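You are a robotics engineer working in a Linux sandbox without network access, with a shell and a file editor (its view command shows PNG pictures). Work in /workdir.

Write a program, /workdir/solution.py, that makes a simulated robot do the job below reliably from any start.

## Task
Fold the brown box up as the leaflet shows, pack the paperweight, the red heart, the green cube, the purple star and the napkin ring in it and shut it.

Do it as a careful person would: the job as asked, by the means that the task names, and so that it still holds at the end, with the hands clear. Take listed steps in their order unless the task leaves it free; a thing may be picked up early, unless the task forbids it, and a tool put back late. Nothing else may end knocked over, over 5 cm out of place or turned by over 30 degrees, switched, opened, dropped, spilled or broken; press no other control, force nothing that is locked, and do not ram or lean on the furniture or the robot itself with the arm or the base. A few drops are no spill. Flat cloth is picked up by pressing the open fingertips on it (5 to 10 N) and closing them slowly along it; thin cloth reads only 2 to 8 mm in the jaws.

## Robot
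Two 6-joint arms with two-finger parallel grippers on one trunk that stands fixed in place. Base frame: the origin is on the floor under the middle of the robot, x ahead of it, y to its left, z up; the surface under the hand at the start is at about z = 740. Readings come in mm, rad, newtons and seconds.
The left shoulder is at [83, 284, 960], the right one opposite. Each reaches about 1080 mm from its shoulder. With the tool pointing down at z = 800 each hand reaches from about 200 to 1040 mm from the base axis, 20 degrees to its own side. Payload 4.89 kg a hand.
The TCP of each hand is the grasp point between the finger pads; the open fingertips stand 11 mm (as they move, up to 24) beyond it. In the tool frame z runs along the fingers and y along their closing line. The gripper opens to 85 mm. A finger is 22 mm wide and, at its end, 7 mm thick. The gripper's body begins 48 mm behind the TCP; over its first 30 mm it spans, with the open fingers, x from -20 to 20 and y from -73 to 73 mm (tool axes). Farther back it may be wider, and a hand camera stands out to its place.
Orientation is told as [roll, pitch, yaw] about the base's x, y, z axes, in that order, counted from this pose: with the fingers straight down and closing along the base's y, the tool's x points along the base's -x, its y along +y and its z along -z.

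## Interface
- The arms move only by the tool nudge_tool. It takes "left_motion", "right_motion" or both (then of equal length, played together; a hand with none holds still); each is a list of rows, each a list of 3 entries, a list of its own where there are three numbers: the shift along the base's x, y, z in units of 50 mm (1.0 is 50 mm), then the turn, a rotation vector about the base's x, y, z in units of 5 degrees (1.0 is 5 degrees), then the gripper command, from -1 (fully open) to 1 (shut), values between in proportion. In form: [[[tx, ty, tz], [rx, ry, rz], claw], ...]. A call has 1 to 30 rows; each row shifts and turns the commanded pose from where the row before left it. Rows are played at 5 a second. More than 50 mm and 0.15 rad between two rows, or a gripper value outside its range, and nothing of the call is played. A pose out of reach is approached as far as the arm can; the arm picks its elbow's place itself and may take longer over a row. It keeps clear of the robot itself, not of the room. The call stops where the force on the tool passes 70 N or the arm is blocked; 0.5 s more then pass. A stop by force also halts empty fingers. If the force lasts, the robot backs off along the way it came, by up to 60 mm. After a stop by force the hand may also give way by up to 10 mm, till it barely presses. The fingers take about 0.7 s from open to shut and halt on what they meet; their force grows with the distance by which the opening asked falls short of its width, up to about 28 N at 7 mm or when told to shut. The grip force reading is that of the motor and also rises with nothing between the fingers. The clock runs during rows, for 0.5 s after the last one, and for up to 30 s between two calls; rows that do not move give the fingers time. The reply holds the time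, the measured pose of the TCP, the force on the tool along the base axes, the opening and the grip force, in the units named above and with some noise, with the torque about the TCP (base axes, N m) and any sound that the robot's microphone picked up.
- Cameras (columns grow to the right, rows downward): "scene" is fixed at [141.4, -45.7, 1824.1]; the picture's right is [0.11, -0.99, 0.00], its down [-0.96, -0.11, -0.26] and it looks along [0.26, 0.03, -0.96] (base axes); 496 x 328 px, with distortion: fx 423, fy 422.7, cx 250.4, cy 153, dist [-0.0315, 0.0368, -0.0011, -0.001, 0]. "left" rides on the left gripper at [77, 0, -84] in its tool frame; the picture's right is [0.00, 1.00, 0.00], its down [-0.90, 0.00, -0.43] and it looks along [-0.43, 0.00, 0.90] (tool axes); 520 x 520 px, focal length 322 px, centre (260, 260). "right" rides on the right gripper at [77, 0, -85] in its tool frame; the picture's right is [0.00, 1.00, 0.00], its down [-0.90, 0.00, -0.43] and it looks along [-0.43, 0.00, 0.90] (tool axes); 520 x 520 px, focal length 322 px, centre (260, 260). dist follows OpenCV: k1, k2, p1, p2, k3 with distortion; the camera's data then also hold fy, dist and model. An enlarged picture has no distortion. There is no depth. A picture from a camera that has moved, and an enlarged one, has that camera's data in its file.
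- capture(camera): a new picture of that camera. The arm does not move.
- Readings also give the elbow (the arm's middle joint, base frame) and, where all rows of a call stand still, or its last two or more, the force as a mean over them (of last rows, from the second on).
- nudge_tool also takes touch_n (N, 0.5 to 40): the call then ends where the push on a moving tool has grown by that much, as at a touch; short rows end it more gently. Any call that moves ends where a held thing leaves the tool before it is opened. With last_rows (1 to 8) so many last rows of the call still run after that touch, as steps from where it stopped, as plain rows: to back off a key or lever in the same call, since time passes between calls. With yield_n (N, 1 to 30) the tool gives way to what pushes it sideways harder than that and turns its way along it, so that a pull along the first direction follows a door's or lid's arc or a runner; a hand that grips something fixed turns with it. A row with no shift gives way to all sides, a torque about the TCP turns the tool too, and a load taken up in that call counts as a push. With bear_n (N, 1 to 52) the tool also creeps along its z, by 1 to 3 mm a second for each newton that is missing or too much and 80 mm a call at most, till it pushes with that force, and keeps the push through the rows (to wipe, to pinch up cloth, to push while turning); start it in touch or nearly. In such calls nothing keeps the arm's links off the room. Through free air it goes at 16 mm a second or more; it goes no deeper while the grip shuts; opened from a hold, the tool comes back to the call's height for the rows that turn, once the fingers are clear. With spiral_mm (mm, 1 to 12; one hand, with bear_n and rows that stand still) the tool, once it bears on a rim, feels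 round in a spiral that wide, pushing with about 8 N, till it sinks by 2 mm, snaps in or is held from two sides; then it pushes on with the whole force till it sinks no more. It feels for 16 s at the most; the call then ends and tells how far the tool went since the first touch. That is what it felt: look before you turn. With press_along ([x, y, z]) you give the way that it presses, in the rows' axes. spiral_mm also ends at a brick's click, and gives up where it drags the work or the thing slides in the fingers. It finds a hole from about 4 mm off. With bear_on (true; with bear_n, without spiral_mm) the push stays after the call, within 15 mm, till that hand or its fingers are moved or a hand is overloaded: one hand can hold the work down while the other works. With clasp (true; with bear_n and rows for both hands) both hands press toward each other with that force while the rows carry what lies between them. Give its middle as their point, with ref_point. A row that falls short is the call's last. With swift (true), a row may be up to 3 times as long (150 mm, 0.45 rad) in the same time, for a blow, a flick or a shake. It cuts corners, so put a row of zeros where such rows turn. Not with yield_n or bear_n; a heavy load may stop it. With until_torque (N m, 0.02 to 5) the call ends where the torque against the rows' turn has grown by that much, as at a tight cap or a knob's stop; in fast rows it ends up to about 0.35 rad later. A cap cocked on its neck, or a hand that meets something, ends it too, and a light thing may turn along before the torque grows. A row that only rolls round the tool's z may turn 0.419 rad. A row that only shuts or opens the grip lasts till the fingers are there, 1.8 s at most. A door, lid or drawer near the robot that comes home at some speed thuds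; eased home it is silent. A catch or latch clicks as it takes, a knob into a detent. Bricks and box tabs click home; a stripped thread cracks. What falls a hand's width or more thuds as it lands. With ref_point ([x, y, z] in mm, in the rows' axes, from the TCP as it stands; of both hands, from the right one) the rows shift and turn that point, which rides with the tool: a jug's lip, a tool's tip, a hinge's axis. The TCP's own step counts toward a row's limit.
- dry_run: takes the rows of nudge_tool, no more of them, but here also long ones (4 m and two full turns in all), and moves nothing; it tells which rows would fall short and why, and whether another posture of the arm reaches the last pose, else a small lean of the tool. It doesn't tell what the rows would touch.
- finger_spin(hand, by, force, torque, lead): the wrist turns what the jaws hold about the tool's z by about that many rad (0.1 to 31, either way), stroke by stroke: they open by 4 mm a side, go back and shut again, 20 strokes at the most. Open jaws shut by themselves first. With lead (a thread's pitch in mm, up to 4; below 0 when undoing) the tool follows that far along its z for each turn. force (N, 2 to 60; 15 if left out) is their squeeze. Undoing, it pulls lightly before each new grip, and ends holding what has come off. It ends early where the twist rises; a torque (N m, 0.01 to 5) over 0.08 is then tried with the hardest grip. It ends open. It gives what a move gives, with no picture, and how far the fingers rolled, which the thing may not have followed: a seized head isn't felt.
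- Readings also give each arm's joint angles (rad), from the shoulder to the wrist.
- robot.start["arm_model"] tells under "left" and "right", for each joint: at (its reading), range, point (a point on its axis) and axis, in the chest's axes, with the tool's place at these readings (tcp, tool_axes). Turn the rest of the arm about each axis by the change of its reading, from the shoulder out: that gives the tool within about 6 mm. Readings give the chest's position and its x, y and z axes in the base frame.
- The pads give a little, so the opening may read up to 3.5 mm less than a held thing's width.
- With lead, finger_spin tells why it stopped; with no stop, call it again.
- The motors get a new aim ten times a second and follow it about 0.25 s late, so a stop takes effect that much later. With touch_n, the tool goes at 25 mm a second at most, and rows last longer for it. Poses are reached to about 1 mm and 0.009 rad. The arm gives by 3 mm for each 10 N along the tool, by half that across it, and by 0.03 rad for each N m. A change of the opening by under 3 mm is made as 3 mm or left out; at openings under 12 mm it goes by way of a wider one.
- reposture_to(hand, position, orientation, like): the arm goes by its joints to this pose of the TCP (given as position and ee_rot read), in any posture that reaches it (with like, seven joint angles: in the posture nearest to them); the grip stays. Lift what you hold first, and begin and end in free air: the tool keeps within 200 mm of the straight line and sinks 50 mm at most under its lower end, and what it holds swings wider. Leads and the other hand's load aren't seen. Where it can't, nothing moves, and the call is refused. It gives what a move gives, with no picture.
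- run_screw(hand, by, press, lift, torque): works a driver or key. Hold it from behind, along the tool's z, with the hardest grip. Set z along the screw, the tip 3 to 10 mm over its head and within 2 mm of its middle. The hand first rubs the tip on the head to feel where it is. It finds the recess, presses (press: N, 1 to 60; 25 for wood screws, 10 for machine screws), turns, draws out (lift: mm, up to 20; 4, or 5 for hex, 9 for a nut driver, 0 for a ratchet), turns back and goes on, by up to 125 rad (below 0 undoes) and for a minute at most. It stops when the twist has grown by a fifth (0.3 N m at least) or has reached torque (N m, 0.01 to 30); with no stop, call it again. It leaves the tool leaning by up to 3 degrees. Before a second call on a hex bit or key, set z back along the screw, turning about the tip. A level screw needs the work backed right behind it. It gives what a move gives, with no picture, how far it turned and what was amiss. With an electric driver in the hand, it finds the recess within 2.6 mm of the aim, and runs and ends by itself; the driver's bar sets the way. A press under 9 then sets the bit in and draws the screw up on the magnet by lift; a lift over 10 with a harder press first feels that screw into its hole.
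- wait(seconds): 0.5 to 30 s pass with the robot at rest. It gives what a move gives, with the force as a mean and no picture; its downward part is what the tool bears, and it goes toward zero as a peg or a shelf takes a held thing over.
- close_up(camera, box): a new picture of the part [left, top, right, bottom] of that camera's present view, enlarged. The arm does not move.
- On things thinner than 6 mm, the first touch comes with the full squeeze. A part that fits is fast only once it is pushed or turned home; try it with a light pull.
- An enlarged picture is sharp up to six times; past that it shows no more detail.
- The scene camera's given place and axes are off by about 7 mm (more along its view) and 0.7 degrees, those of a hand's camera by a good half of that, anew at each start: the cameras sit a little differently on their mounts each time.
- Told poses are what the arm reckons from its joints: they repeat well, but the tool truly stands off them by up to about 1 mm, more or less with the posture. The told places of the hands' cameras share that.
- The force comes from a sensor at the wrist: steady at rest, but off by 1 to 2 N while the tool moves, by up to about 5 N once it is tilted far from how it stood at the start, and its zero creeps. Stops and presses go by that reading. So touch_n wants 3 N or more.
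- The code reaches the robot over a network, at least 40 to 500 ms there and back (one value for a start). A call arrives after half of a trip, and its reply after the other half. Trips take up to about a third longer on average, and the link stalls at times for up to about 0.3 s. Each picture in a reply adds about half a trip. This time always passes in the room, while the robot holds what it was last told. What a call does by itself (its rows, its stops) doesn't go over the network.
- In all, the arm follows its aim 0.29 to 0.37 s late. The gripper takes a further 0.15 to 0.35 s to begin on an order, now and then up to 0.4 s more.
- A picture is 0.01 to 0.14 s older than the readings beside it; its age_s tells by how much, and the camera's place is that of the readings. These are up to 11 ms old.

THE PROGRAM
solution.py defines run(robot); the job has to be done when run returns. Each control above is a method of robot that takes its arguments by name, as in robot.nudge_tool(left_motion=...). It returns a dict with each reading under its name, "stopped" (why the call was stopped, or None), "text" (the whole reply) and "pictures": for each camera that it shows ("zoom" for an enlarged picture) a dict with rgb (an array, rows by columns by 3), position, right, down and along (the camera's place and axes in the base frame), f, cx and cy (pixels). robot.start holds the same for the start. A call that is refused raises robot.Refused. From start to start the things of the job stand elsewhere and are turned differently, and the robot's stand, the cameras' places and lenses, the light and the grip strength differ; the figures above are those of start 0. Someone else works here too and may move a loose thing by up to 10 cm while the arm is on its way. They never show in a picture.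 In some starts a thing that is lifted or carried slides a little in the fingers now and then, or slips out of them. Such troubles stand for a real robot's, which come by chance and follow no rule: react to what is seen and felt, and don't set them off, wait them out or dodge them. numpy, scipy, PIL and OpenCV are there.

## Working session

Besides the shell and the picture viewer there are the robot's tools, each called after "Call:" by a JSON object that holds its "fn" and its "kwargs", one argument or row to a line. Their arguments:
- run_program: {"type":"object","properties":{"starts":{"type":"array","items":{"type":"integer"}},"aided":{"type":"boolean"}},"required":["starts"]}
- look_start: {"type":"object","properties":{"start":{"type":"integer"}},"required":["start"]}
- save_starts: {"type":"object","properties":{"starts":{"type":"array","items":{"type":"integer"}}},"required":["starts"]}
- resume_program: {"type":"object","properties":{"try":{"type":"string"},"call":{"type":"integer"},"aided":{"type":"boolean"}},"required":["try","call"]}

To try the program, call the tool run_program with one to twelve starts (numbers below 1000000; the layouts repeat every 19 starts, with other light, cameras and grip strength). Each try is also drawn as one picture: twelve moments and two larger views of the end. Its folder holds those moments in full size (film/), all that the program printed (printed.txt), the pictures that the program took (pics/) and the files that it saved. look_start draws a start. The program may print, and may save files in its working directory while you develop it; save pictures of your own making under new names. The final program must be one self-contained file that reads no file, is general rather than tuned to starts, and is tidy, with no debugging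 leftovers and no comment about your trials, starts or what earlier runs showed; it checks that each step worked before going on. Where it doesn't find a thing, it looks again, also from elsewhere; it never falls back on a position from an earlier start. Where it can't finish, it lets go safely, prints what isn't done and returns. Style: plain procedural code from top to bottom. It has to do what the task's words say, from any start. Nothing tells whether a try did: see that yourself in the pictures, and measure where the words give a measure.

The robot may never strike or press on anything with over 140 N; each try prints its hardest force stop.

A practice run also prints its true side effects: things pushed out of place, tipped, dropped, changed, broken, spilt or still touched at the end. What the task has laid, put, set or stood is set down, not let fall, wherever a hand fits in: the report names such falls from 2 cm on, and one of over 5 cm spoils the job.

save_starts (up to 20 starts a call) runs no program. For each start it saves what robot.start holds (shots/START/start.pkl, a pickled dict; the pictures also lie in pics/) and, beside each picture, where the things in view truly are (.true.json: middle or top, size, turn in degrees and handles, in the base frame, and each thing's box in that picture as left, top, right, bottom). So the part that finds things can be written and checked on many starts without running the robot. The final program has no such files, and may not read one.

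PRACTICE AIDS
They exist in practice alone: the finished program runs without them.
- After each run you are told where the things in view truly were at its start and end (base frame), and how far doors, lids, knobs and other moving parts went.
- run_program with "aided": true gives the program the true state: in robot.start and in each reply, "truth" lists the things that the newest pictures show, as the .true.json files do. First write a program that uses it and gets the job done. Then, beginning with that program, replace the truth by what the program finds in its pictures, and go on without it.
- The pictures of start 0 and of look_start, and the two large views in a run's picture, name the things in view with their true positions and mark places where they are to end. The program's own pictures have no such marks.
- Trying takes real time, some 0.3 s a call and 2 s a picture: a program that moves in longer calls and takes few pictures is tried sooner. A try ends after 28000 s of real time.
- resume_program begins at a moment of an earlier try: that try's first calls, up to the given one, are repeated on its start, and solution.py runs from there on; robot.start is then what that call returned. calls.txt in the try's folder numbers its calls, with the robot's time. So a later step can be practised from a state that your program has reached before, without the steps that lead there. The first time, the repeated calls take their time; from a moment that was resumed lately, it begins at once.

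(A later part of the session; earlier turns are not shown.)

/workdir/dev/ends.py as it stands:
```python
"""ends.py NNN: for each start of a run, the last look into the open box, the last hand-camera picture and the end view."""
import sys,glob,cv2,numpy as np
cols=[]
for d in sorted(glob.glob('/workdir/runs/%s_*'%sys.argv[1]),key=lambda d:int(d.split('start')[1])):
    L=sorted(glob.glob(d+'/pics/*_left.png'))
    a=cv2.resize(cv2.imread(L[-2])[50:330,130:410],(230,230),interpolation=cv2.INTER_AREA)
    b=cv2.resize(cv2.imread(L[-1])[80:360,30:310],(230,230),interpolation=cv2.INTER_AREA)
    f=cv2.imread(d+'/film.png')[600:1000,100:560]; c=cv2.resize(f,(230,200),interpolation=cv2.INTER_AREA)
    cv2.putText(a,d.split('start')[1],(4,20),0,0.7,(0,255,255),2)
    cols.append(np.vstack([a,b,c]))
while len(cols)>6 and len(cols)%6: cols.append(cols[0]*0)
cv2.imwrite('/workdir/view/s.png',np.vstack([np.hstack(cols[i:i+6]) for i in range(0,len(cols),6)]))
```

Call:
{"fn": "run_program", "kwargs": {
  "starts": [44,45,46,47,48,49,50]
}}

```text
start 44: the program ran to its end; ended at 953 s after 375 calls; force stops 0; side effects: none; picture: runs/061_start44/film.png
truly, at the start (base frame, mm): brown box middle [458.0, -176.0, 741.0], turned 160.0 degrees; paperweight middle [431.0, 166.0, 757.0], turned 26.0 degrees; brown box inside top [457.0, -178.0, 743.0], turned 160.0 degrees; red heart middle [343.0, 171.0, 757.0], turned 37.0 degrees; green cube middle [392.0, 245.0, 762.0], turned 48.0 degrees; purple star middle [302.0, 252.0, 757.0], turned 59.0 degrees; napkin ring middle [353.0, 324.0, 759.0], turned 70.0 degrees; box leaflet middle [733.0, -212.0, 873.0], turned -99.0 degrees; brown box left front ear middle [604.0, -104.0, 741.0], turned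 to -0.0 degrees (shut 90.0, open 0.0); teal t-shirt middle [657.0, 518.0, 786.0], its own corners (two of the hem, then the upper outer ends) [[662.0, 546.0, 786.0], [564.0, 508.0, 741.0], [640.0, 544.0, 741.0], [730.0, 399.0, 741.0]], the middle of its top edge [645.0, 489.0, 747.0], 12% lying open; brown box wall top middle [508.0, -37.0, 741.0], turned to -0.0 degrees (shut 90.0, open 0.0); brown box inner wall middle [518.0, -9.0, 741.0], turned to -0.0 degrees (shut 90.0, open 0.0); brown box front wall middle [498.0, -65.0, 741.0], turned to -0.0 degrees (shut 90.0, open 0.0); brown box left side middle [564.0, -214.0, 741.0], turned to -0.0 degrees (shut 90.0, open 0.0); brown box right front ear middle [391.0, -27.0, 741.0], turned to -0.0 degrees (shut 90.0, open 0.0); brown box left back ear middle [525.0, -325.0, 741.0], turned to 0.0 degrees (shut 90.0, open 0.0)
truly, at the end (base frame, mm): brown box middle [453.0, -256.0, 741.0], turned -177.0 degrees; small carrying board middle [357.0, 228.0, 744.0], turned 26.0 degrees; brown box back wall middle [457.0, -348.0, 768.0], turned to 87.7 degrees (shut 90.0, open 0.0)
truly, parts that move: brown box left front ear turns from 90 (shut) to 0 (open) degrees: -0 at the start, -27.9 to 155.9 on the way, 89.6 at the end; brown box wall top turns from 90 (shut) to 0 (open) degrees: -0 at the start, -0 to 91.9 on the way, 86.3 at the end; brown box inner wall turns from 90 (shut) to 0 (open) degrees: -0 at the start, -0 to 122.5 on the way, 92.9 at the end; brown box front wall turns from 90 (shut) to 0 (open) degrees: -0 at the start, -0 to 93.4 on the way, 89.5 at the end; brown box left side turns from 90 (shut) to 0 (open) degrees: -0 at the start, -0 to 146.8 on the way, 89.5 at the end; brown box right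 front ear turns from 90 (shut) to 0 (open) degrees: -0 at the start, -10.4 to 160.7 on the way, 89.6 at the end; brown box left back ear turns from 90 (shut) to 0 (open) degrees: 0 at the start, -27.9 to 157.2 on the way, 89.6 at the end; brown box lid flap turns from 90 (shut) to 0 (open) degrees: 0 at the start, 0 to 106.4 on the way, 86.2 at the end
The box is folded, packed and shut.

start 45: the program ran to its end; ended at 862 s after 366 calls; force stops 0; side effects: none; picture: runs/061_start45/film.png
truly, at the start (base frame, mm): brown box middle [477.0, 54.0, 741.0], turned 178.0 degrees; paperweight middle [692.0, 328.0, 757.0], turned 70.0 degrees; brown box inside top [477.0, 53.0, 743.0], turned 178.0 degrees; red heart middle [626.0, 271.0, 757.0], turned 81.0 degrees; green cube middle [609.0, 358.0, 762.0], turned 92.0 degrees; purple star middle [539.0, 301.0, 757.0], turned 103.0 degrees; napkin ring middle [527.0, 388.0, 759.0], turned 114.0 degrees; brown box left back ear middle [586.0, -68.0, 741.0], turned to 0.0 degrees (shut 90.0, open 0.0); brown box back wall middle [473.0, -64.0, 741.0], turned to -0.0 degrees (shut 90.0, open 0.0); box leaflet middle [780.0, -109.0, 873.0], turned -92.0 degrees; teal t-shirt middle [707.0, 618.0, 786.0], its own corners (two of the hem, then the upper outer ends) [[712.0, 646.0, 786.0], [614.0, 608.0, 741.0], [690.0, 644.0, 741.0], [780.0, 499.0, 741.0]], the middle of its top edge [695.0, 589.0, 747.0], 12% lying open; brown box left side middle [591.0, 50.0, 741.0], turned to 0.0 degrees (shut 90.0, open 0.0); brown box left lid wing middle [571.0, -184.0, 741.0], turned to 0.0 degrees (shut 90.0, open 0.0); brown box lid middle [468.0, -177.0, 741.0], turned to 0.0 degrees (shut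 90.0, open 0.0); brown box right back ear middle [360.0, -58.0, 741.0], turned to 0.0 degrees (shut 90.0, open 0.0); brown box left front ear middle [595.0, 167.0, 741.0], turned to -0.0 degrees (shut 90.0, open 0.0)
truly, at the end (base frame, mm): brown box middle [453.0, -262.0, 741.0], turned -178.0 degrees; brown box back wall middle [456.0, -355.0, 768.0], turned to 87.7 degrees (shut 90.0, open 0.0); small carrying board middle [597.0, 324.0, 744.0], turned 70.0 degrees
truly, parts that move: brown box left back ear turns from 90 (shut) to 0 (open) degrees: 0 at the start, -27.9 to 157 on the way, 89.6 at the end; brown box back wall turns from 90 (shut) to 0 (open) degrees: -0 at the start, -0.6 to 90.5 on the way, 87.7 at the end; brown box left side turns from 90 (shut) to 0 (open) degrees: 0 at the start, 0 to 146.8 on the way, 89.5 at the end; brown box left lid wing turns from 90 (shut) to 0 (open) degrees: 0 at the start, 0 to 156.3 on the way, 90.9 at the end; brown box lid turns from 90 (shut) to 0 (open) degrees: 0 at the start, -1.4 to 93.9 on the way, 93.9 at the end; brown box right back ear turns from 90 (shut) to 0 (open) degrees: 0 at the start, -21.1 to 159.9 on the way, 89.6 at the end; brown box left front ear turns from 90 (shut) to 0 (open) degrees: -0 at the start, -27.9 to 157.1 on the way, 89.6 at the end; brown box front wall turns from 90 (shut) to 0 (open) degrees: -0 at the start, -0 to 92.9 on the way, 89.5 at the end
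The box is folded, packed and shut.

start 46: the program ran to its end; ended at 985 s after 373 calls; force stops 0; side effects: none; picture: runs/061_start46/film.png
truly, at the start (base frame, mm): brown box middle [455.0, -165.0, 741.0], turned 165.0 degrees; paperweight middle [495.0, 196.0, 757.0], turned 89.0 degrees; brown box inside top [454.0, -167.0, 743.0], turned 165.0 degrees; red heart middle [451.0, 121.0, 757.0], turned 100.0 degrees; green cube middle [407.0, 197.0, 762.0], turned 111.0 degrees; purple star middle [360.0, 120.0, 757.0], turned 122.0 degrees; napkin ring middle [319.0, 198.0, 759.0], turned 133.0 degrees; box leaflet middle [817.0, -134.0, 873.0], turned -83.0 degrees; brown box left front ear middle [594.0, -80.0, 741.0], turned to -0.0 degrees (shut 90.0, open 0.0); brown box left side middle [564.0, -194.0, 741.0], turned to 0.0 degrees (shut 90.0, open 0.0); brown box front wall middle [485.0, -50.0, 741.0], turned to -0.0 degrees (shut 90.0, open 0.0); brown box wall top middle [492.0, -22.0, 741.0], turned to -0.0 degrees (shut 90.0, open 0.0); teal t-shirt middle [657.0, 468.0, 786.0], its own corners (two of the hem, then the upper outer ends) [[662.0, 496.0, 786.0], [564.0, 458.0, 741.0], [640.0, 494.0, 741.0], [730.0, 349.0, 741.0]], the middle of its top edge [645.0, 439.0, 747.0], 12% lying open; brown box inner wall middle [500.0, 7.0, 741.0], turned to -0.0 degrees (shut 90.0, open 0.0); brown box left back ear middle [534.0, -307.0, 741.0], turned to 0.0 degrees (shut 90.0, open 0.0); small carrying board middle [406.0, 159.0, 744.0], turned 89.0 degrees
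truly, at the end (base frame, mm): brown box middle [452.0, -256.0, 741.0], turned -180.0 degrees; small carrying board middle [406.0, 159.0, 744.0], turned 89.0 degrees; brown box back wall middle [452.0, -349.0, 768.0], turned to 87.9 degrees (shut 90.0, open 0.0); brown box right back ear middle [395.0, -345.0, 768.0], turned to 90.6 degrees (shut 90.0, open 0.0)
truly, parts that move: brown box left front ear turns from 90 (shut) to 0 (open) degrees: -0 at the start, -27.9 to 157.7 on the way, 89.6 at the end; brown box left side turns from 90 (shut) to 0 (open) degrees: 0 at the start, 0 to 146.7 on the way, 89.5 at the end; brown box front wall turns from 90 (shut) to 0 (open) degrees: -0 at the start, -0 to 91.8 on the way, 89.5 at the end; brown box wall top turns from 90 (shut) to 0 (open) degrees: -0 at the start, -0 to 91.6 on the way, 86.3 at the end; brown box inner wall turns from 90 (shut) to 0 (open) degrees: -0 at the start, -1.3 to 123.2 on the way, 92.9 at the end; brown box left back ear turns from 90 (shut) to 0 (open) degrees: 0 at the start, -27.9 to 157.3 on the way, 89.9 at the end; brown box lid flap turns from 90 (shut) to 0 (open) degrees: 0 at the start, 0 to 105.5 on the way, 86 at the end; brown box left lid wing turns from 90 (shut) to 0 (open) degrees: 0 at the start, 0 to 155.7 on the way, 91.2 at the end
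The box is folded, packed and shut.

start 47: the program ran to its end; ended at 951 s after 401 calls; force stops 0; side effects: none; picture: runs/061_start47/film.png
truly, at the start (base frame, mm): brown box middle [404.0, -183.0, 741.0], turned -173.0 degrees; paperweight middle [375.0, 76.0, 757.0], turned -77.0 degrees; brown box inside top [404.0, -185.0, 743.0], turned -173.0 degrees; red heart middle [400.0, 159.0, 757.0], turned -66.0 degrees; green cube middle [460.0, 95.0, 762.0], turned -55.0 degrees; purple star middle [488.0, 181.0, 757.0], turned -44.0 degrees; napkin ring middle [546.0, 115.0, 759.0], turned -33.0 degrees; teal t-shirt middle [707.0, 468.0, 786.0], its own corners (two of the hem, then the upper outer ends) [[712.0, 496.0, 786.0], [614.0, 458.0, 741.0], [690.0, 494.0, 741.0], [780.0, 349.0, 741.0]], the middle of its top edge [695.0, 439.0, 747.0], 12% lying open; brown box left side middle [516.0, -170.0, 741.0], turned to 0.0 degrees (shut 90.0, open 0.0); small carrying board middle [452.0, 132.0, 744.0], turned -77.0 degrees; brown box left back ear middle [530.0, -287.0, 741.0], turned to 0.0 degrees (shut 90.0, open 0.0); brown box left front ear middle [503.0, -54.0, 741.0], turned to -0.0 degrees (shut 90.0, open 0.0); brown box back wall middle [418.0, -301.0, 741.0], turned to -0.0 degrees (shut 90.0, open 0.0); brown box front wall middle [390.0, -66.0, 741.0], turned to -0.0 degrees (shut 90.0, open 0.0); brown box wall top middle [387.0, -36.0, 741.0], turned to -0.0 degrees (shut 90.0, open 0.0); brown box left lid wing middle [533.0, -405.0, 741.0], turned to 0.0 degrees (shut 90.0, open 0.0)
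truly, at the end (base frame, mm): brown box middle [456.0, -257.0, 741.0], turned -178.0 degrees; small carrying board middle [452.0, 132.0, 744.0], turned -77.0 degrees; brown box right back ear middle [402.0, -347.0, 768.0], turned to 91.0 degrees (shut 90.0, open 0.0); brown box back wall middle [460.0, -349.0, 768.0], turned to 87.8 degrees (shut 90.0, open 0.0)
truly, parts that move: brown box left side turns from 90 (shut) to 0 (open) degrees: 0 at the start, 0 to 145.4 on the way, 89.4 at the end; brown box left back ear turns from 90 (shut) to 0 (open) degrees: 0 at the start, -25.1 to 156.4 on the way, 90.2 at the end; brown box left front ear turns from 90 (shut) to 0 (open) degrees: -0 at the start, -25.1 to 156.7 on the way, 89.6 at the end; brown box back wall turns from 90 (shut) to 0 (open) degrees: -0 at the start, -0.2 to 90.5 on the way, 87.8 at the end; brown box front wall turns from 90 (shut) to 0 (open) degrees: -0 at the start, -0 to 91.9 on the way, 89.5 at the end; brown box wall top turns from 90 (shut) to 0 (open) degrees: -0 at the start, -0 to 91.9 on the way, 85.9 at the end; brown box left lid wing turns from 90 (shut) to 0 (open) degrees: 0 at the start, 0 to 154.1 on the way, 90 at the end; brown box lid flap turns from 90 (shut) to 0 (open) degrees: 0 at the start, 0 to 105.8 on the way, 86.8 at the end
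The box is folded, packed and shut.

start 48: the program ran to its end; ended at 892 s after 368 calls; force stops 0; side effects: none; picture: runs/061_start48/film.png
truly, at the start (base frame, mm): brown box middle [499.0, -239.0, 741.0], turned 155.0 degrees; paperweight middle [390.0, 86.0, 757.0], turned -8.0 degrees; brown box inside top [499.0, -241.0, 743.0], turned 155.0 degrees; red heart middle [321.0, 140.0, 757.0], turned 3.0 degrees; green cube middle [403.0, 174.0, 762.0], turned 14.0 degrees; purple star middle [333.0, 230.0, 757.0], turned 25.0 degrees; napkin ring middle [415.0, 261.0, 759.0], turned 36.0 degrees; brown box left side middle [602.0, -286.0, 741.0], turned to 0.0 degrees (shut 90.0, open 0.0); box leaflet middle [797.0, -198.0, 873.0], turned -77.0 degrees; brown box left front ear middle [651.0, -179.0, 741.0], turned to -0.0 degrees (shut 90.0, open 0.0); brown box left back ear middle [553.0, -393.0, 741.0], turned to 0.0 degrees (shut 90.0, open 0.0); brown box front wall middle [549.0, -132.0, 741.0], turned to -0.0 degrees (shut 90.0, open 0.0); brown box wall top middle [561.0, -104.0, 741.0], turned to -0.0 degrees (shut 90.0, open 0.0); brown box back wall middle [450.0, -347.0, 741.0], turned to -0.0 degrees (shut 90.0, open 0.0); brown box inner wall middle [573.0, -78.0, 741.0], turned to -0.0 degrees (shut 90.0, open 0.0); brown box right side middle [396.0, -192.0, 741.0], turned to 0.0 degrees (shut 90.0, open 0.0)
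truly, at the end (base frame, mm): brown box middle [452.0, -256.0, 741.0], turned -180.0 degrees; small carrying board middle [365.0, 179.0, 744.0], turned -8.0 degrees; brown box back wall middle [452.0, -349.0, 768.0], turned to 87.7 degrees (shut 90.0, open 0.0); brown box right back ear middle [395.0, -345.0, 768.0], turned to 89.8 degrees (shut 90.0, open 0.0)
truly, parts that move: brown box left side turns from 90 (shut) to 0 (open) degrees: 0 at the start, 0 to 146.7 on the way, 89.4 at the end; brown box left front ear turns from 90 (shut) to 0 (open) degrees: -0 at the start, -27.9 to 158.2 on the way, 89.6 at the end; brown box left back ear turns from 90 (shut) to 0 (open) degrees: 0 at the start, -27.9 to 157.7 on the way, 89.6 at the end; brown box front wall turns from 90 (shut) to 0 (open) degrees: -0 at the start, -0 to 91.9 on the way, 89.5 at the end; brown box wall top turns from 90 (shut) to 0 (open) degrees: -0 at the start, -0 to 91.8 on the way, 86.1 at the end; brown box back wall turns from 90 (shut) to 0 (open) degrees: -0 at the start, -0.2 to 90.5 on the way, 87.7 at the end; brown box inner wall turns from 90 (shut) to 0 (open) degrees: -0 at the start, -1.3 to 123.5 on the way, 93.1 at the end; brown box right side turns from 90 (shut) to 0 (open) degrees: 0 at the start, 0 to 142 on the way, 89.4 at the end
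The box is folded, packed and shut.

start 49: the program ran to its end; ended at 904 s after 365 calls; force stops 0; side effects: none; picture: runs/061_start49/film.png
truly, at the start (base frame, mm): brown box middle [440.0, -99.0, 741.0], turned -148.0 degrees; paperweight middle [492.0, 177.0, 757.0], turned -79.0 degrees; brown box inside top [441.0, -100.0, 743.0], turned -148.0 degrees; red heart middle [521.0, 260.0, 757.0], turned -68.0 degrees; green cube middle [579.0, 193.0, 762.0], turned -57.0 degrees; purple star middle [610.0, 278.0, 757.0], turned -46.0 degrees; napkin ring middle [666.0, 209.0, 759.0], turned -35.0 degrees; teal t-shirt middle [707.0, 568.0, 786.0], its own corners (two of the hem, then the upper outer ends) [[712.0, 596.0, 786.0], [614.0, 558.0, 741.0], [690.0, 594.0, 741.0], [780.0, 449.0, 741.0]], the middle of its top edge [695.0, 539.0, 747.0], 12% lying open; brown box left side middle [536.0, -38.0, 741.0], turned to 0.0 degrees (shut 90.0, open 0.0); brown box left back ear middle [599.0, -138.0, 741.0], turned to 0.0 degrees (shut 90.0, open 0.0); brown box left front ear middle [473.0, 61.0, 741.0], turned to -0.0 degrees (shut 90.0, open 0.0); brown box back wall middle [504.0, -199.0, 741.0], turned to -0.0 degrees (shut 90.0, open 0.0); small carrying board middle [572.0, 231.0, 744.0], turned -79.0 degrees; box leaflet middle [841.0, -56.0, 873.0], turned -95.0 degrees; brown box front wall middle [377.0, 1.0, 741.0], turned to -0.0 degrees (shut 90.0, open 0.0); brown box wall top middle [361.0, 26.0, 741.0], turned to -0.0 degrees (shut 90.0, open 0.0)
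truly, at the end (base frame, mm): brown box middle [451.0, -261.0, 741.0], turned 180.0 degrees; small carrying board middle [572.0, 231.0, 744.0], turned -79.0 degrees; brown box back wall middle [451.0, -354.0, 768.0], turned to 87.7 degrees (shut 90.0, open 0.0); brown box right back ear middle [394.0, -349.0, 768.0], turned to 89.5 degrees (shut 90.0, open 0.0)
truly, parts that move: brown box left side turns from 90 (shut) to 0 (open) degrees: 0 at the start, 0 to 146.2 on the way, 89.4 at the end; brown box left back ear turns from 90 (shut) to 0 (open) degrees: 0 at the start, -27.3 to 157.1 on the way, 89.5 at the end; brown box left front ear turns from 90 (shut) to 0 (open) degrees: -0 at the start, -27.4 to 158.4 on the way, 89.6 at the end; brown box back wall turns from 90 (shut) to 0 (open) degrees: -0 at the start, -0.3 to 90.5 on the way, 87.7 at the end; brown box front wall turns from 90 (shut) to 0 (open) degrees: -0 at the start, -0 to 92.6 on the way, 89.5 at the end; brown box wall top turns from 90 (shut) to 0 (open) degrees: -0 at the start, -0 to 92.1 on the way, 86.5 at the end; brown box right lid wing turns from 90 (shut) to 0 (open) degrees: 0 at the start, 0 to 153.6 on the way, 89.6 at the end; brown box right side turns from 90 (shut) to 0 (open) degrees: -0 at the start, -0 to 146.6 on the way, 89.4 at the end
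The box is folded, packed and shut.

start 50: the program ran to its end; ended at 913 s after 378 calls; force stops 0; side effects: none; picture: runs/061_start50/film.png
truly, at the start (base frame, mm): brown box middle [326.0, -185.0, 741.0], turned 177.0 degrees; paperweight middle [403.0, 153.0, 757.0], turned -124.0 degrees; brown box inside top [326.0, -187.0, 743.0], turned 177.0 degrees; red heart middle [481.0, 192.0, 757.0], turned -113.0 degrees; green cube middle [476.0, 104.0, 762.0], turned -102.0 degrees; purple star middle [558.0, 142.0, 757.0], turned -91.0 degrees; napkin ring middle [549.0, 55.0, 759.0], turned -80.0 degrees; teal t-shirt middle [657.0, 418.0, 786.0], its own corners (two of the hem, then the upper outer ends) [[662.0, 446.0, 786.0], [564.0, 408.0, 741.0], [640.0, 444.0, 741.0], [730.0, 299.0, 741.0]], the middle of its top edge [645.0, 389.0, 747.0], 12% lying open; box leaflet middle [827.0, -176.0, 873.0], turned -92.0 degrees; brown box left side middle [439.0, -191.0, 741.0], turned to -0.0 degrees (shut 90.0, open 0.0); brown box left back ear middle [434.0, -308.0, 741.0], turned to 0.0 degrees (shut 90.0, open 0.0); small carrying board middle [497.0, 135.0, 744.0], turned -124.0 degrees; brown box left front ear middle [445.0, -73.0, 741.0], turned to -0.0 degrees (shut 90.0, open 0.0); brown box left lid wing middle [418.0, -425.0, 741.0], turned to 0.0 degrees (shut 90.0, open 0.0); brown box back wall middle [321.0, -304.0, 741.0], turned to -0.0 degrees (shut 90.0, open 0.0); brown box front wall middle [332.0, -67.0, 741.0], turned to -0.0 degrees (shut 90.0, open 0.0)
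truly, at the end (base frame, mm): brown box middle [455.0, -256.0, 741.0], turned -177.0 degrees; small carrying board middle [497.0, 135.0, 744.0], turned -124.0 degrees; brown box right back ear middle [402.0, -346.0, 768.0], turned to 90.6 degrees (shut 90.0, open 0.0); brown box back wall middle [459.0, -348.0, 768.0], turned to 88.1 degrees (shut 90.0, open 0.0); teal t-shirt middle [657.0, 418.0, 786.0], its own corners (two of the hem, then the upper outer ends) [[662.0, 446.0, 786.0], [564.0, 408.0, 741.0], [640.0, 444.0, 741.0], [730.0, 299.0, 741.0]], the middle of its top edge [645.0, 389.0, 747.0], 12% lying open
truly, parts that move: brown box left side turns from 90 (shut) to 0 (open) degrees: -0 at the start, -0 to 145.4 on the way, 89.4 at the end; brown box left back ear turns from 90 (shut) to 0 (open) degrees: 0 at the start, -25.3 to 159.5 on the way, 91.1 at the end; brown box left front ear turns from 90 (shut) to 0 (open) degrees: -0 at the start, -25.3 to 158.8 on the way, 89.6 at the end; brown box left lid wing turns from 90 (shut) to 0 (open) degrees: 0 at the start, 0 to 154 on the way, 90 at the end; brown box back wall turns from 90 (shut) to 0 (open) degrees: -0 at the start, -0.3 to 90.6 on the way, 88.1 at the end; brown box front wall turns from 90 (shut) to 0 (open) degrees: -0 at the start, -0 to 91.8 on the way, 89.5 at the end; brown box lid flap turns from 90 (shut) to 0 (open) degrees: 0 at the start, 0 to 106.4 on the way, 86.9 at the end; brown box lid turns from 90 (shut) to 0 (open) degrees: 0 at the start, -1.5 to 93 on the way, 93 at the end
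The box is folded, packed and shut.
```

```bash
cd /workdir && cp solution.py dev/final_061.py && python3 dev/ends.py 061 && python3 - <<'E'
import cv2,numpy as np
s=cv2.imread('/workdir/view/s.png')
print(s.shape)
# rearrange 7 columns in one row
top=s[:660]; bot=s[660:,:230]
cv2.imwrite('/workdir/view/s.png',np.hstack([top,bot]))
E
head -5 runs/061_start47/calls.txt; ls runs/061_start47
```

```text
(1320, 1380, 3)
1 2.9 s nudge_tool
2 3.0 s capture
3 3.3 s capture
4 7.9 s nudge_tool
5 13.0 s nudge_tool
calls.txt
film
film.png
pics
printed.txt
solution.py
```

View /workdir/view/s.png

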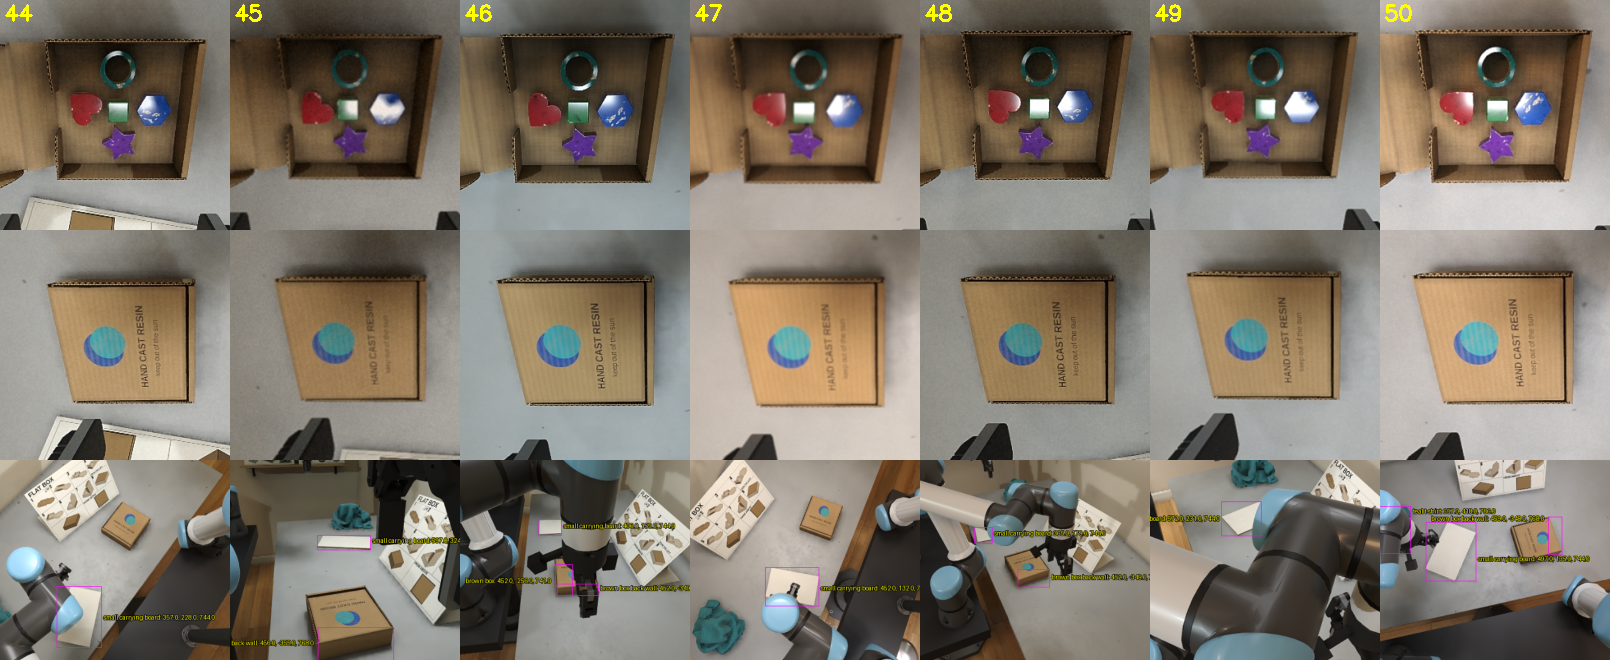

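Call:
{"fn": "run_program", "kwargs": {
  "starts": [51,52,53,54,55,56]
}}

```text
start 51: the program ran to its end; ended at 1007 s after 368 calls; force stops 0; side effects: none; picture: runs/062_start51/film.png
truly, at the start (base frame, mm): brown box middle [550.0, -73.0, 741.0], turned -154.0 degrees; paperweight middle [550.0, 355.0, 757.0], turned 106.0 degrees; brown box inside top [551.0, -74.0, 743.0], turned -154.0 degrees; red heart middle [530.0, 270.0, 757.0], turned 117.0 degrees; green cube middle [466.0, 331.0, 762.0], turned 128.0 degrees; purple star middle [443.0, 244.0, 757.0], turned 139.0 degrees; napkin ring middle [381.0, 306.0, 759.0], turned 150.0 degrees; small carrying board middle [476.0, 294.0, 744.0], turned 106.0 degrees; brown box front wall middle [498.0, 34.0, 741.0], turned to -0.0 degrees (shut 90.0, open 0.0); brown box left side middle [652.0, -23.0, 741.0], turned to 0.0 degrees (shut 90.0, open 0.0); brown box left front ear middle [600.0, 82.0, 741.0], turned to -0.0 degrees (shut 90.0, open 0.0); teal t-shirt middle [757.0, 618.0, 786.0], its own corners (two of the hem, then the upper outer ends) [[762.0, 646.0, 786.0], [664.0, 608.0, 741.0], [740.0, 644.0, 741.0], [830.0, 499.0, 741.0]], the middle of its top edge [745.0, 589.0, 747.0], 12% lying open; brown box wall top middle [485.0, 60.0, 741.0], turned to -0.0 degrees (shut 90.0, open 0.0); brown box inner wall middle [472.0, 87.0, 741.0], turned to -0.0 degrees (shut 90.0, open 0.0); brown box right side middle [448.0, -122.0, 741.0], turned to 0.0 degrees (shut 90.0, open 0.0); brown box right front ear middle [397.0, -17.0, 741.0], turned to -0.0 degrees (shut 90.0, open 0.0)
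truly, at the end (base frame, mm): brown box middle [451.0, -258.0, 741.0], turned -179.0 degrees; small carrying board middle [476.0, 294.0, 744.0], turned 106.0 degrees; brown box back wall middle [453.0, -350.0, 768.0], turned to 87.8 degrees (shut 90.0, open 0.0)
truly, parts that move: brown box front wall turns from 90 (shut) to 0 (open) degrees: -0 at the start, -0 to 92.9 on the way, 89.5 at the end; brown box left side turns from 90 (shut) to 0 (open) degrees: 0 at the start, 0 to 146.7 on the way, 89.5 at the end; brown box left front ear turns from 90 (shut) to 0 (open) degrees: -0 at the start, -27.9 to 157.3 on the way, 89.6 at the end; brown box wall top turns from 90 (shut) to 0 (open) degrees: -0 at the start, -0 to 92.2 on the way, 86.8 at the end; brown box inner wall turns from 90 (shut) to 0 (open) degrees: -0 at the start, -0 to 121.8 on the way, 92.4 at the end; brown box right side turns from 90 (shut) to 0 (open) degrees: 0 at the start, 0 to 142.7 on the way, 89.5 at the end; brown box right front ear turns from 90 (shut) to 0 (open) degrees: -0 at the start, -17.8 to 160.2 on the way, 89.6 at the end; brown box back wall turns from 90 (shut) to 0 (open) degrees: -0 at the start, -0.2 to 90.5 on the way, 87.8 at the end
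The box is folded, packed and shut.

start 52: the program ran to its end; ended at 1031 s after 374 calls; force stops 0; side effects: none; picture: runs/062_start52/film.png
truly, at the start (base frame, mm): brown box middle [475.0, -246.0, 741.0], turned -154.0 degrees; paperweight middle [449.0, 40.0, 757.0], turned -9.0 degrees; brown box inside top [476.0, -247.0, 743.0], turned -154.0 degrees; red heart middle [381.0, 94.0, 757.0], turned 2.0 degrees; green cube middle [463.0, 127.0, 762.0], turned 13.0 degrees; purple star middle [393.0, 184.0, 757.0], turned 24.0 degrees; napkin ring middle [476.0, 214.0, 759.0], turned 35.0 degrees; teal t-shirt middle [707.0, 468.0, 786.0], its own corners (two of the hem, then the upper outer ends) [[712.0, 496.0, 786.0], [614.0, 458.0, 741.0], [690.0, 494.0, 741.0], [780.0, 349.0, 741.0]], the middle of its top edge [695.0, 439.0, 747.0], 12% lying open; brown box left front ear middle [526.0, -91.0, 741.0], turned to -0.0 degrees (shut 90.0, open 0.0); brown box left side middle [577.0, -196.0, 741.0], turned to 0.0 degrees (shut 90.0, open 0.0); brown box front wall middle [424.0, -139.0, 741.0], turned to -0.0 degrees (shut 90.0, open 0.0); brown box wall top middle [411.0, -112.0, 741.0], turned to -0.0 degrees (shut 90.0, open 0.0); box leaflet middle [790.0, -206.0, 873.0], turned -86.0 degrees; brown box inner wall middle [398.0, -86.0, 741.0], turned to -0.0 degrees (shut 90.0, open 0.0); brown box left back ear middle [628.0, -302.0, 741.0], turned to 0.0 degrees (shut 90.0, open 0.0); brown box back wall middle [527.0, -352.0, 741.0], turned to -0.0 degrees (shut 90.0, open 0.0)
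truly, at the end (base frame, mm): brown box middle [448.0, -258.0, 741.0], turned 176.0 degrees; small carrying board middle [425.0, 132.0, 744.0], turned -9.0 degrees; brown box back wall middle [442.0, -350.0, 768.0], turned to 87.7 degrees (shut 90.0, open 0.0); brown box right back ear middle [385.0, -343.0, 768.0], turned to 89.5 degrees (shut 90.0, open 0.0)
truly, parts that move: brown box left front ear turns from 90 (shut) to 0 (open) degrees: -0 at the start, -23.1 to 159.7 on the way, 89.6 at the end; brown box left side turns from 90 (shut) to 0 (open) degrees: 0 at the start, 0 to 144.7 on the way, 89.4 at the end; brown box front wall turns from 90 (shut) to 0 (open) degrees: -0 at the start, -0 to 92.9 on the way, 89.5 at the end; brown box wall top turns from 90 (shut) to 0 (open) degrees: -0 at the start, -0 to 91.9 on the way, 86.5 at the end; brown box inner wall turns from 90 (shut) to 0 (open) degrees: -0 at the start, -0 to 122.7 on the way, 92.8 at the end; brown box left back ear turns from 90 (shut) to 0 (open) degrees: 0 at the start, -23.1 to 158.8 on the way, 89.5 at the end; brown box back wall turns from 90 (shut) to 0 (open) degrees: -0 at the start, -0.1 to 90.5 on the way, 87.7 at the end; brown box right lid wing turns from 90 (shut) to 0 (open) degrees: 0 at the start, 0 to 154.7 on the way, 90.7 at the end
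The box is folded, packed and shut.

start 53: the program ran to its end; ended at 884 s after 367 calls; force stops 0; side effects: none; picture: runs/062_start53/film.png
truly, at the start (base frame, mm): brown box middle [428.0, -198.0, 741.0], turned 147.0 degrees; paperweight middle [599.0, 207.0, 757.0], turned 68.0 degrees; brown box inside top [427.0, -199.0, 743.0], turned 147.0 degrees; red heart middle [530.0, 153.0, 757.0], turned 79.0 degrees; green cube middle [518.0, 240.0, 762.0], turned 90.0 degrees; purple star middle [446.0, 187.0, 757.0], turned 101.0 degrees; napkin ring middle [437.0, 274.0, 759.0], turned 112.0 degrees; teal t-shirt middle [657.0, 518.0, 786.0], its own corners (two of the hem, then the upper outer ends) [[662.0, 546.0, 786.0], [564.0, 508.0, 741.0], [640.0, 544.0, 741.0], [730.0, 399.0, 741.0]], the middle of its top edge [645.0, 489.0, 747.0], 12% lying open; brown box left side middle [523.0, -259.0, 741.0], turned to -0.0 degrees (shut 90.0, open 0.0); brown box left front ear middle [587.0, -161.0, 741.0], turned to -0.0 degrees (shut 90.0, open 0.0); box leaflet middle [798.0, -90.0, 873.0], turned -88.0 degrees; small carrying board middle [503.0, 205.0, 744.0], turned 68.0 degrees; brown box left back ear middle [459.0, -358.0, 741.0], turned to 0.0 degrees (shut 90.0, open 0.0); brown box front wall middle [493.0, -99.0, 741.0], turned to -0.0 degrees (shut 90.0, open 0.0); brown box wall top middle [509.0, -73.0, 741.0], turned to -0.0 degrees (shut 90.0, open 0.0); brown box inner wall middle [525.0, -49.0, 741.0], turned to -0.0 degrees (shut 90.0, open 0.0)
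truly, at the end (base frame, mm): brown box middle [454.0, -254.0, 741.0], turned -177.0 degrees; small carrying board middle [503.0, 205.0, 744.0], turned 68.0 degrees; brown box back wall middle [459.0, -346.0, 768.0], turned to 87.7 degrees (shut 90.0, open 0.0)
truly, parts that move: brown box left side turns from 90 (shut) to 0 (open) degrees: -0 at the start, -0 to 146.7 on the way, 89.4 at the end; brown box left front ear turns from 90 (shut) to 0 (open) degrees: -0 at the start, -27.9 to 158.6 on the way, 89.6 at the end; brown box left back ear turns from 90 (shut) to 0 (open) degrees: 0 at the start, -27.9 to 158.6 on the way, 90 at the end; brown box front wall turns from 90 (shut) to 0 (open) degrees: -0 at the start, -0 to 91.9 on the way, 89.5 at the end; brown box wall top turns from 90 (shut) to 0 (open) degrees: -0 at the start, -0 to 92.2 on the way, 86.3 at the end; brown box inner wall turns from 90 (shut) to 0 (open) degrees: -0 at the start, -0 to 123.9 on the way, 92.9 at the end; brown box left lid wing turns from 90 (shut) to 0 (open) degrees: 0 at the start, 0 to 155 on the way, 90.6 at the end; brown box lid flap turns from 90 (shut) to 0 (open) degrees: 0 at the start, 0 to 106.7 on the way, 86.9 at the end
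The box is folded, packed and shut.

start 54: the program ran to its end; ended at 982 s after 366 calls; force stops 0; side effects: none; picture: runs/062_start54/film.png
truly, at the start (base frame, mm): brown box middle [422.0, -279.0, 741.0], turned -165.0 degrees; paperweight middle [552.0, 273.0, 757.0], turned -165.0 degrees; brown box inside top [422.0, -281.0, 743.0], turned -165.0 degrees; red heart middle [636.0, 250.0, 757.0], turned -154.0 degrees; green cube middle [574.0, 188.0, 762.0], turned -143.0 degrees; purple star middle [660.0, 163.0, 757.0], turned -132.0 degrees; napkin ring middle [596.0, 103.0, 759.0], turned -121.0 degrees; box leaflet middle [735.0, -203.0, 873.0], turned -81.0 degrees; brown box left side middle [531.0, -249.0, 741.0], turned to -0.0 degrees (shut 90.0, open 0.0); brown box left front ear middle [500.0, -136.0, 741.0], turned to -0.0 degrees (shut 90.0, open 0.0); teal t-shirt middle [707.0, 468.0, 786.0], its own corners (two of the hem, then the upper outer ends) [[712.0, 496.0, 786.0], [614.0, 458.0, 741.0], [690.0, 494.0, 741.0], [780.0, 349.0, 741.0]], the middle of its top edge [695.0, 439.0, 747.0], 12% lying open; brown box front wall middle [391.0, -165.0, 741.0], turned to -0.0 degrees (shut 90.0, open 0.0); brown box wall top middle [383.0, -136.0, 741.0], turned to -0.0 degrees (shut 90.0, open 0.0); brown box left back ear middle [562.0, -362.0, 741.0], turned to 0.0 degrees (shut 90.0, open 0.0); brown box inner wall middle [375.0, -108.0, 741.0], turned to -0.0 degrees (shut 90.0, open 0.0); small carrying board middle [611.0, 198.0, 744.0], turned -165.0 degrees
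truly, at the end (base frame, mm): brown box middle [455.0, -262.0, 741.0], turned -177.0 degrees; small carrying board middle [611.0, 198.0, 744.0], turned -165.0 degrees; brown box back wall middle [460.0, -355.0, 768.0], turned to 87.7 degrees (shut 90.0, open 0.0)
truly, parts that move: brown box left side turns from 90 (shut) to 0 (open) degrees: -0 at the start, -0 to 146.4 on the way, 89.4 at the end; brown box left front ear turns from 90 (shut) to 0 (open) degrees: -0 at the start, -27.9 to 159.2 on the way, 89.6 at the end; brown box front wall turns from 90 (shut) to 0 (open) degrees: -0 at the start, -0.1 to 92.5 on the way, 89.5 at the end; brown box wall top turns from 90 (shut) to 0 (open) degrees: -0 at the start, -0 to 92 on the way, 86.7 at the end; brown box left back ear turns from 90 (shut) to 0 (open) degrees: 0 at the start, -27.9 to 156.8 on the way, 89.5 at the end; brown box inner wall turns from 90 (shut) to 0 (open) degrees: -0 at the start, -0 to 121.7 on the way, 92.5 at the end; brown box right lid wing turns from 90 (shut) to 0 (open) degrees: 0 at the start, 0 to 152.1 on the way, 89 at the end; brown box lid flap turns from 90 (shut) to 0 (open) degrees: 0 at the start, 0 to 104.3 on the way, 86.7 at the end
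The box is folded, packed and shut.

start 55: the program ran to its end; ended at 996 s after 372 calls; force stops 0; side effects: none; picture: runs/062_start55/film.png
truly, at the start (base frame, mm): brown box middle [374.0, -252.0, 741.0], turned -160.0 degrees; paperweight middle [609.0, 160.0, 757.0], turned 75.0 degrees; brown box inside top [375.0, -254.0, 743.0], turned -160.0 degrees; red heart middle [547.0, 98.0, 757.0], turned 86.0 degrees; green cube middle [524.0, 183.0, 762.0], turned 97.0 degrees; purple star middle [459.0, 120.0, 757.0], turned 108.0 degrees; napkin ring middle [439.0, 206.0, 759.0], turned 119.0 degrees; box leaflet middle [706.0, -248.0, 873.0], turned -90.0 degrees; small carrying board middle [514.0, 146.0, 744.0], turned 75.0 degrees; teal t-shirt middle [657.0, 418.0, 786.0], its own corners (two of the hem, then the upper outer ends) [[662.0, 446.0, 786.0], [564.0, 408.0, 741.0], [640.0, 444.0, 741.0], [730.0, 299.0, 741.0]], the middle of its top edge [645.0, 389.0, 747.0], 12% lying open; brown box left side middle [480.0, -212.0, 741.0], turned to 0.0 degrees (shut 90.0, open 0.0); brown box left back ear middle [521.0, -323.0, 741.0], turned to 0.0 degrees (shut 90.0, open 0.0); brown box left front ear middle [439.0, -102.0, 741.0], turned to -0.0 degrees (shut 90.0, open 0.0); brown box back wall middle [416.0, -363.0, 741.0], turned to -0.0 degrees (shut 90.0, open 0.0); brown box front wall middle [333.0, -141.0, 741.0], turned to -0.0 degrees (shut 90.0, open 0.0); brown box wall top middle [322.0, -113.0, 741.0], turned to -0.0 degrees (shut 90.0, open 0.0)
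truly, at the end (base frame, mm): brown box middle [455.0, -261.0, 741.0], turned -177.0 degrees; small carrying board middle [514.0, 146.0, 744.0], turned 75.0 degrees; brown box right back ear middle [402.0, -352.0, 768.0], turned to 89.5 degrees (shut 90.0, open 0.0); brown box back wall middle [460.0, -353.0, 768.0], turned to 87.7 degrees (shut 90.0, open 0.0); teal t-shirt middle [657.0, 418.0, 786.0], its own corners (two of the hem, then the upper outer ends) [[662.0, 446.0, 786.0], [564.0, 408.0, 741.0], [640.0, 444.0, 741.0], [730.0, 299.0, 741.0]], the middle of its top edge [645.0, 389.0, 747.0], 12% lying open
truly, parts that move: brown box left side turns from 90 (shut) to 0 (open) degrees: 0 at the start, 0 to 145.4 on the way, 89.4 at the end; brown box left back ear turns from 90 (shut) to 0 (open) degrees: 0 at the start, -25.3 to 158.9 on the way, 89.5 at the end; brown box left front ear turns from 90 (shut) to 0 (open) degrees: -0 at the start, -25.3 to 158.2 on the way, 89.6 at the end; brown box back wall turns from 90 (shut) to 0 (open) degrees: -0 at the start, -0.5 to 90.5 on the way, 87.7 at the end; brown box front wall turns from 90 (shut) to 0 (open) degrees: -0 at the start, -0 to 92.8 on the way, 89.5 at the end; brown box wall top turns from 90 (shut) to 0 (open) degrees: -0 at the start, -0 to 92.6 on the way, 86.8 at the end; brown box lid flap turns from 90 (shut) to 0 (open) degrees: 0 at the start, 0 to 105.8 on the way, 86.6 at the end; brown box right lid wing turns from 90 (shut) to 0 (open) degrees: 0 at the start, 0 to 153.5 on the way, 90 at the end
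The box is folded, packed and shut.

start 56: the program ran to its end; ended at 982 s after 370 calls; force stops 0; side effects: none; picture: runs/062_start56/film.png
truly, at the start (base frame, mm): brown box middle [501.0, -143.0, 741.0], turned 146.0 degrees; paperweight middle [606.0, 132.0, 757.0], turned -17.0 degrees; brown box inside top [500.0, -144.0, 743.0], turned 146.0 degrees; red heart middle [546.0, 195.0, 757.0], turned -6.0 degrees; green cube middle [631.0, 216.0, 762.0], turned 5.0 degrees; purple star middle [570.0, 283.0, 757.0], turned 16.0 degrees; napkin ring middle [657.0, 300.0, 759.0], turned 27.0 degrees; brown box left front ear middle [660.0, -109.0, 741.0], turned to -0.0 degrees (shut 90.0, open 0.0); brown box front wall middle [567.0, -45.0, 741.0], turned to -0.0 degrees (shut 90.0, open 0.0); brown box wall top middle [584.0, -20.0, 741.0], turned to -0.0 degrees (shut 90.0, open 0.0); brown box inner wall middle [601.0, 4.0, 741.0], turned to -0.0 degrees (shut 90.0, open 0.0); box leaflet middle [846.0, -123.0, 873.0], turned -86.0 degrees; brown box left side middle [594.0, -206.0, 741.0], turned to 0.0 degrees (shut 90.0, open 0.0); small carrying board middle [595.0, 227.0, 744.0], turned -17.0 degrees; brown box right front ear middle [473.0, 18.0, 741.0], turned to -0.0 degrees (shut 90.0, open 0.0); brown box right side middle [407.0, -79.0, 741.0], turned to 0.0 degrees (shut 90.0, open 0.0)
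truly, at the end (base frame, mm): brown box middle [454.0, -258.0, 741.0], turned -179.0 degrees; small carrying board middle [595.0, 227.0, 744.0], turned -17.0 degrees; brown box back wall middle [457.0, -351.0, 768.0], turned to 87.8 degrees (shut 90.0, open 0.0)
truly, parts that move: brown box left front ear turns from 90 (shut) to 0 (open) degrees: -0 at the start, -27.8 to 158.6 on the way, 89.6 at the end; brown box front wall turns from 90 (shut) to 0 (open) degrees: -0 at the start, -0 to 93.2 on the way, 89.5 at the end; brown box wall top turns from 90 (shut) to 0 (open) degrees: -0 at the start, -0 to 92.1 on the way, 86.6 at the end; brown box inner wall turns from 90 (shut) to 0 (open) degrees: -0 at the start, -0 to 121.7 on the way, 92.6 at the end; brown box left side turns from 90 (shut) to 0 (open) degrees: 0 at the start, 0 to 146.3 on the way, 89.5 at the end; brown box right front ear turns from 90 (shut) to 0 (open) degrees: -0 at the start, -10.1 to 158.7 on the way, 89.6 at the end; brown box right side turns from 90 (shut) to 0 (open) degrees: 0 at the start, 0 to 139.5 on the way, 89.5 at the end; brown box left lid wing turns from 90 (shut) to 0 (open) degrees: 0 at the start, 0 to 155 on the way, 90.8 at the end
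The box is folded, packed and shut.
```

```bash
cd /workdir && cat > dev/sig.py <<'E'
"""sig.py NNN..: the calls of each try in short: moves between pictures/waits."""
import sys,glob
for r in sys.argv[1:]:
  for d in sorted(glob.glob('/workdir/runs/%s_*'%r),key=lambda d:int(d.split('start')[1])):
    out=[];n=0
    for l in open(d+'/calls.txt'):
        k=l.split()[3]
        if k=='nudge_tool': n+=1
        else: out.append((str(n) if n else '')+k[0]); n=0
    print(d.split('start')[1],''.join(out)[16:]+str(n))
E
python3 dev/sig.py 060 061 062
```

```text
38 c15w3c4c7c6c12w3c2w4w3c4c6c2w4w3c1c12w2c24w1w6c2c4w4c6c13w3c12w3c12w3c4c8c2c1c1c10c1c1c1c10c1c1c1c1c10c1c1c1c10c1c1c1c1c1c10c1c1c9w3w2c2c1
39 c17w3c4c7c6c12w3c2w4w3c4c6c2w4w3c1c12w2c23w1w6c2c4w4c6c10w3c12w3c12w3c4c8c2c1c1c10c1c1c1c10c1c1c1c1c1c10c1c1c1c10c1c1c1c1c1c1c10c1c1c9w3w2c2c1
40 c14w3c4c7c6c18w3c2w4w3c4c6c2w4w3c1c12w2c24w1w6c2c4w4c6c11w3c13w3c12w3c4c8c2c1c1c7c1c1c1c10c1c1c1c10c1c1c1c1c1c10c1c1c1c10c1c1c1c10c1c1c9w3w2c2c1
41 c13w3c4c7c6c15w3c2w4w3c4c6c2w4w3c1c12w2c23w1w6c2c4w4c6c12w3c12w3c12w3c4c8c2c1c1c10c1c1c1c1c1c10c1c1c1c10c1c1c1c10c1c1c1c10c1c1c9w3w2c2c1
42 c12w3c4c7c6c15w3c2w4w3c4c6c2w4w3c1c12w2c24w1w6c2c4w4c6c12w3c12w3c12w3c4c8c2c1c1c10c1c1c1c2c1c10c1c1c1c10c1c1c1c10c1c1c1c10c1c1c9w3w2c2c1
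43 c17w3c4c7c6c13w3c2w4w3c4c6c2w4w3c1c12w2c24w1w6c2c4w4c6c12w3c13w3c12w3c4c8c2c1c1c10c1c1c1c10c1c1c1c2c1c10c1c1c1c10c1c1c1c10c1c1c9w3w2c2c1
44 c17w3c4c7c6c13w3c2w4w3c4c6c2w4w3c1c14w2c23w1w6c2c4w4c6c12w3c14w3c12w3c4c8c2c1c1c1c1c10c1c1c1c10c1c1c1c10c1c1c1c10c1c1c1c10c1c1c9w3w2c2c1
45 c14w3c4c7c6c12w3c2w4w3c4c6c2w4w3c1c12w2c25w1w6c2c4w4c6c12w3c13w3c12w3c4c8c2c1c1c10c1c1c1c10c1c1c1c10c1c1c1c10c1c1c1c10c1c1c9w3w2c2c1
46 c16w3c4c7c6c12w3c2w4w3c4c6c2w4w3c1c12w2c24w1w6c2c4w4c6c13w3c12w3c12w3c4c8c2c1c1c10c1c1c1c1c1c1c10c1c1c1c10c1c1c1c10c1c1c1c10c1c1c9w3w2c2c1
47 c12w3c4c7c6c18w3c2w4w3c4c6c2w4w3c1c12w2c23w1w6c2c4w4c6c12w3c12w3c13w3c4c8c2c1c1c1c2c1c7c1c1c10c1c1c1c10c1c1c1c7c1c1c1c10c1c1c1c10c1c1c1c10c1c1c9w3w2c2c1
48 c16w3c4c7c6c12w3c2w4w3c4c6c2w4w3c1c12w2c24w1w6c2c4w4c6c12w3c12w3c12w3c4c8c2c1c1c1c10c1c1c1c10c1c1c1c10c1c1c1c10c1c1c1c10c1c1c9w3w2c2c1
49 c15w3c4c7c6c12w3c2w4w3c4c6c2w4w3c1c12w2c24w1w6c2c4w4c6c12w3c12w3c12w3c4c8c2c1c1c10c1c1c1c10c1c1c1c10c1c1c1c10c1c1c1c10c1c1c9w3w2c2c1
50 c13w3c4c7c6c18w3c2w4w3c4c6c2w4w3c1c12w2c24w1w6c2c4w4c6c12w3c12w3c12w3c4c8c2c1c1c1c10c1c1c1c10c1c1c1c10c1c1c1c2c1c1c10c1c1c1c10c1c1c9w3w2c2c1
51 c15w3c4c7c6c12w3c2w4w3c4c6c2w4w3c1c13w2c24w1w6c2c4w4c6c13w3c12w3c13w3c4c8c2c1c1c10c1c1c1c10c1c1c1c10c1c1c1c10c1c1c1c10c1c1c9w3w2c2c1
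52 c13w3c4c7c6c13w3c2w4w3c4c6c2w4w3c1c12w2c24w1w6c2c4w4c6c12w3c13w3c11w3c4c8c2c1c1c10c1c1c1c1c1c10c1c1c1c1c1c1c10c1c1c1c10c1c1c1c10c1c1c9w3w2c2c1
53 c13w3c4c7c6c17w3c2w4w3c4c6c2w4w3c1c12w2c23w1w6c2c4w4c6c12w3c12w3c12w3c4c8c2c1c1c10c1c1c1c10c1c1c1c10c1c1c1c10c1c1c1c10c1c1c9w3w2c2c1
54 c12w3c4c7c6c15w3c2w4w3c4c6c2w4w3c1c13w2c24w1w6c2c4w4c6c10w3c14w3c12w3c4c8c2c1c1c10c1c1c1c10c1c1c1c10c1c1c1c10c1c1c1c10c1c1c9w3w2c2c1
55 c13w3c4c7c6c14w3c2w4w3c4c6c2w4w3c1c12w2c24w1w6c2c4w4c6c12w3c12w3c13w3c4c8c2c1c1c10c1c1c1c10c1c1c1c10c1c1c1c1c1c1c10c1c1c1c10c1c1c9w3w2c2c1
56 c18w3c4c7c6c13w3c2w4w3c4c6c2w4w3c1c13w2c24w1w6c2c4w4c6c12w3c12w3c12w3c4c8c2c1c1c10c1c1c1c10c1c1c1c10c1c1c1c10c1c1c1c10c1c1c9w3w2c2c1
```

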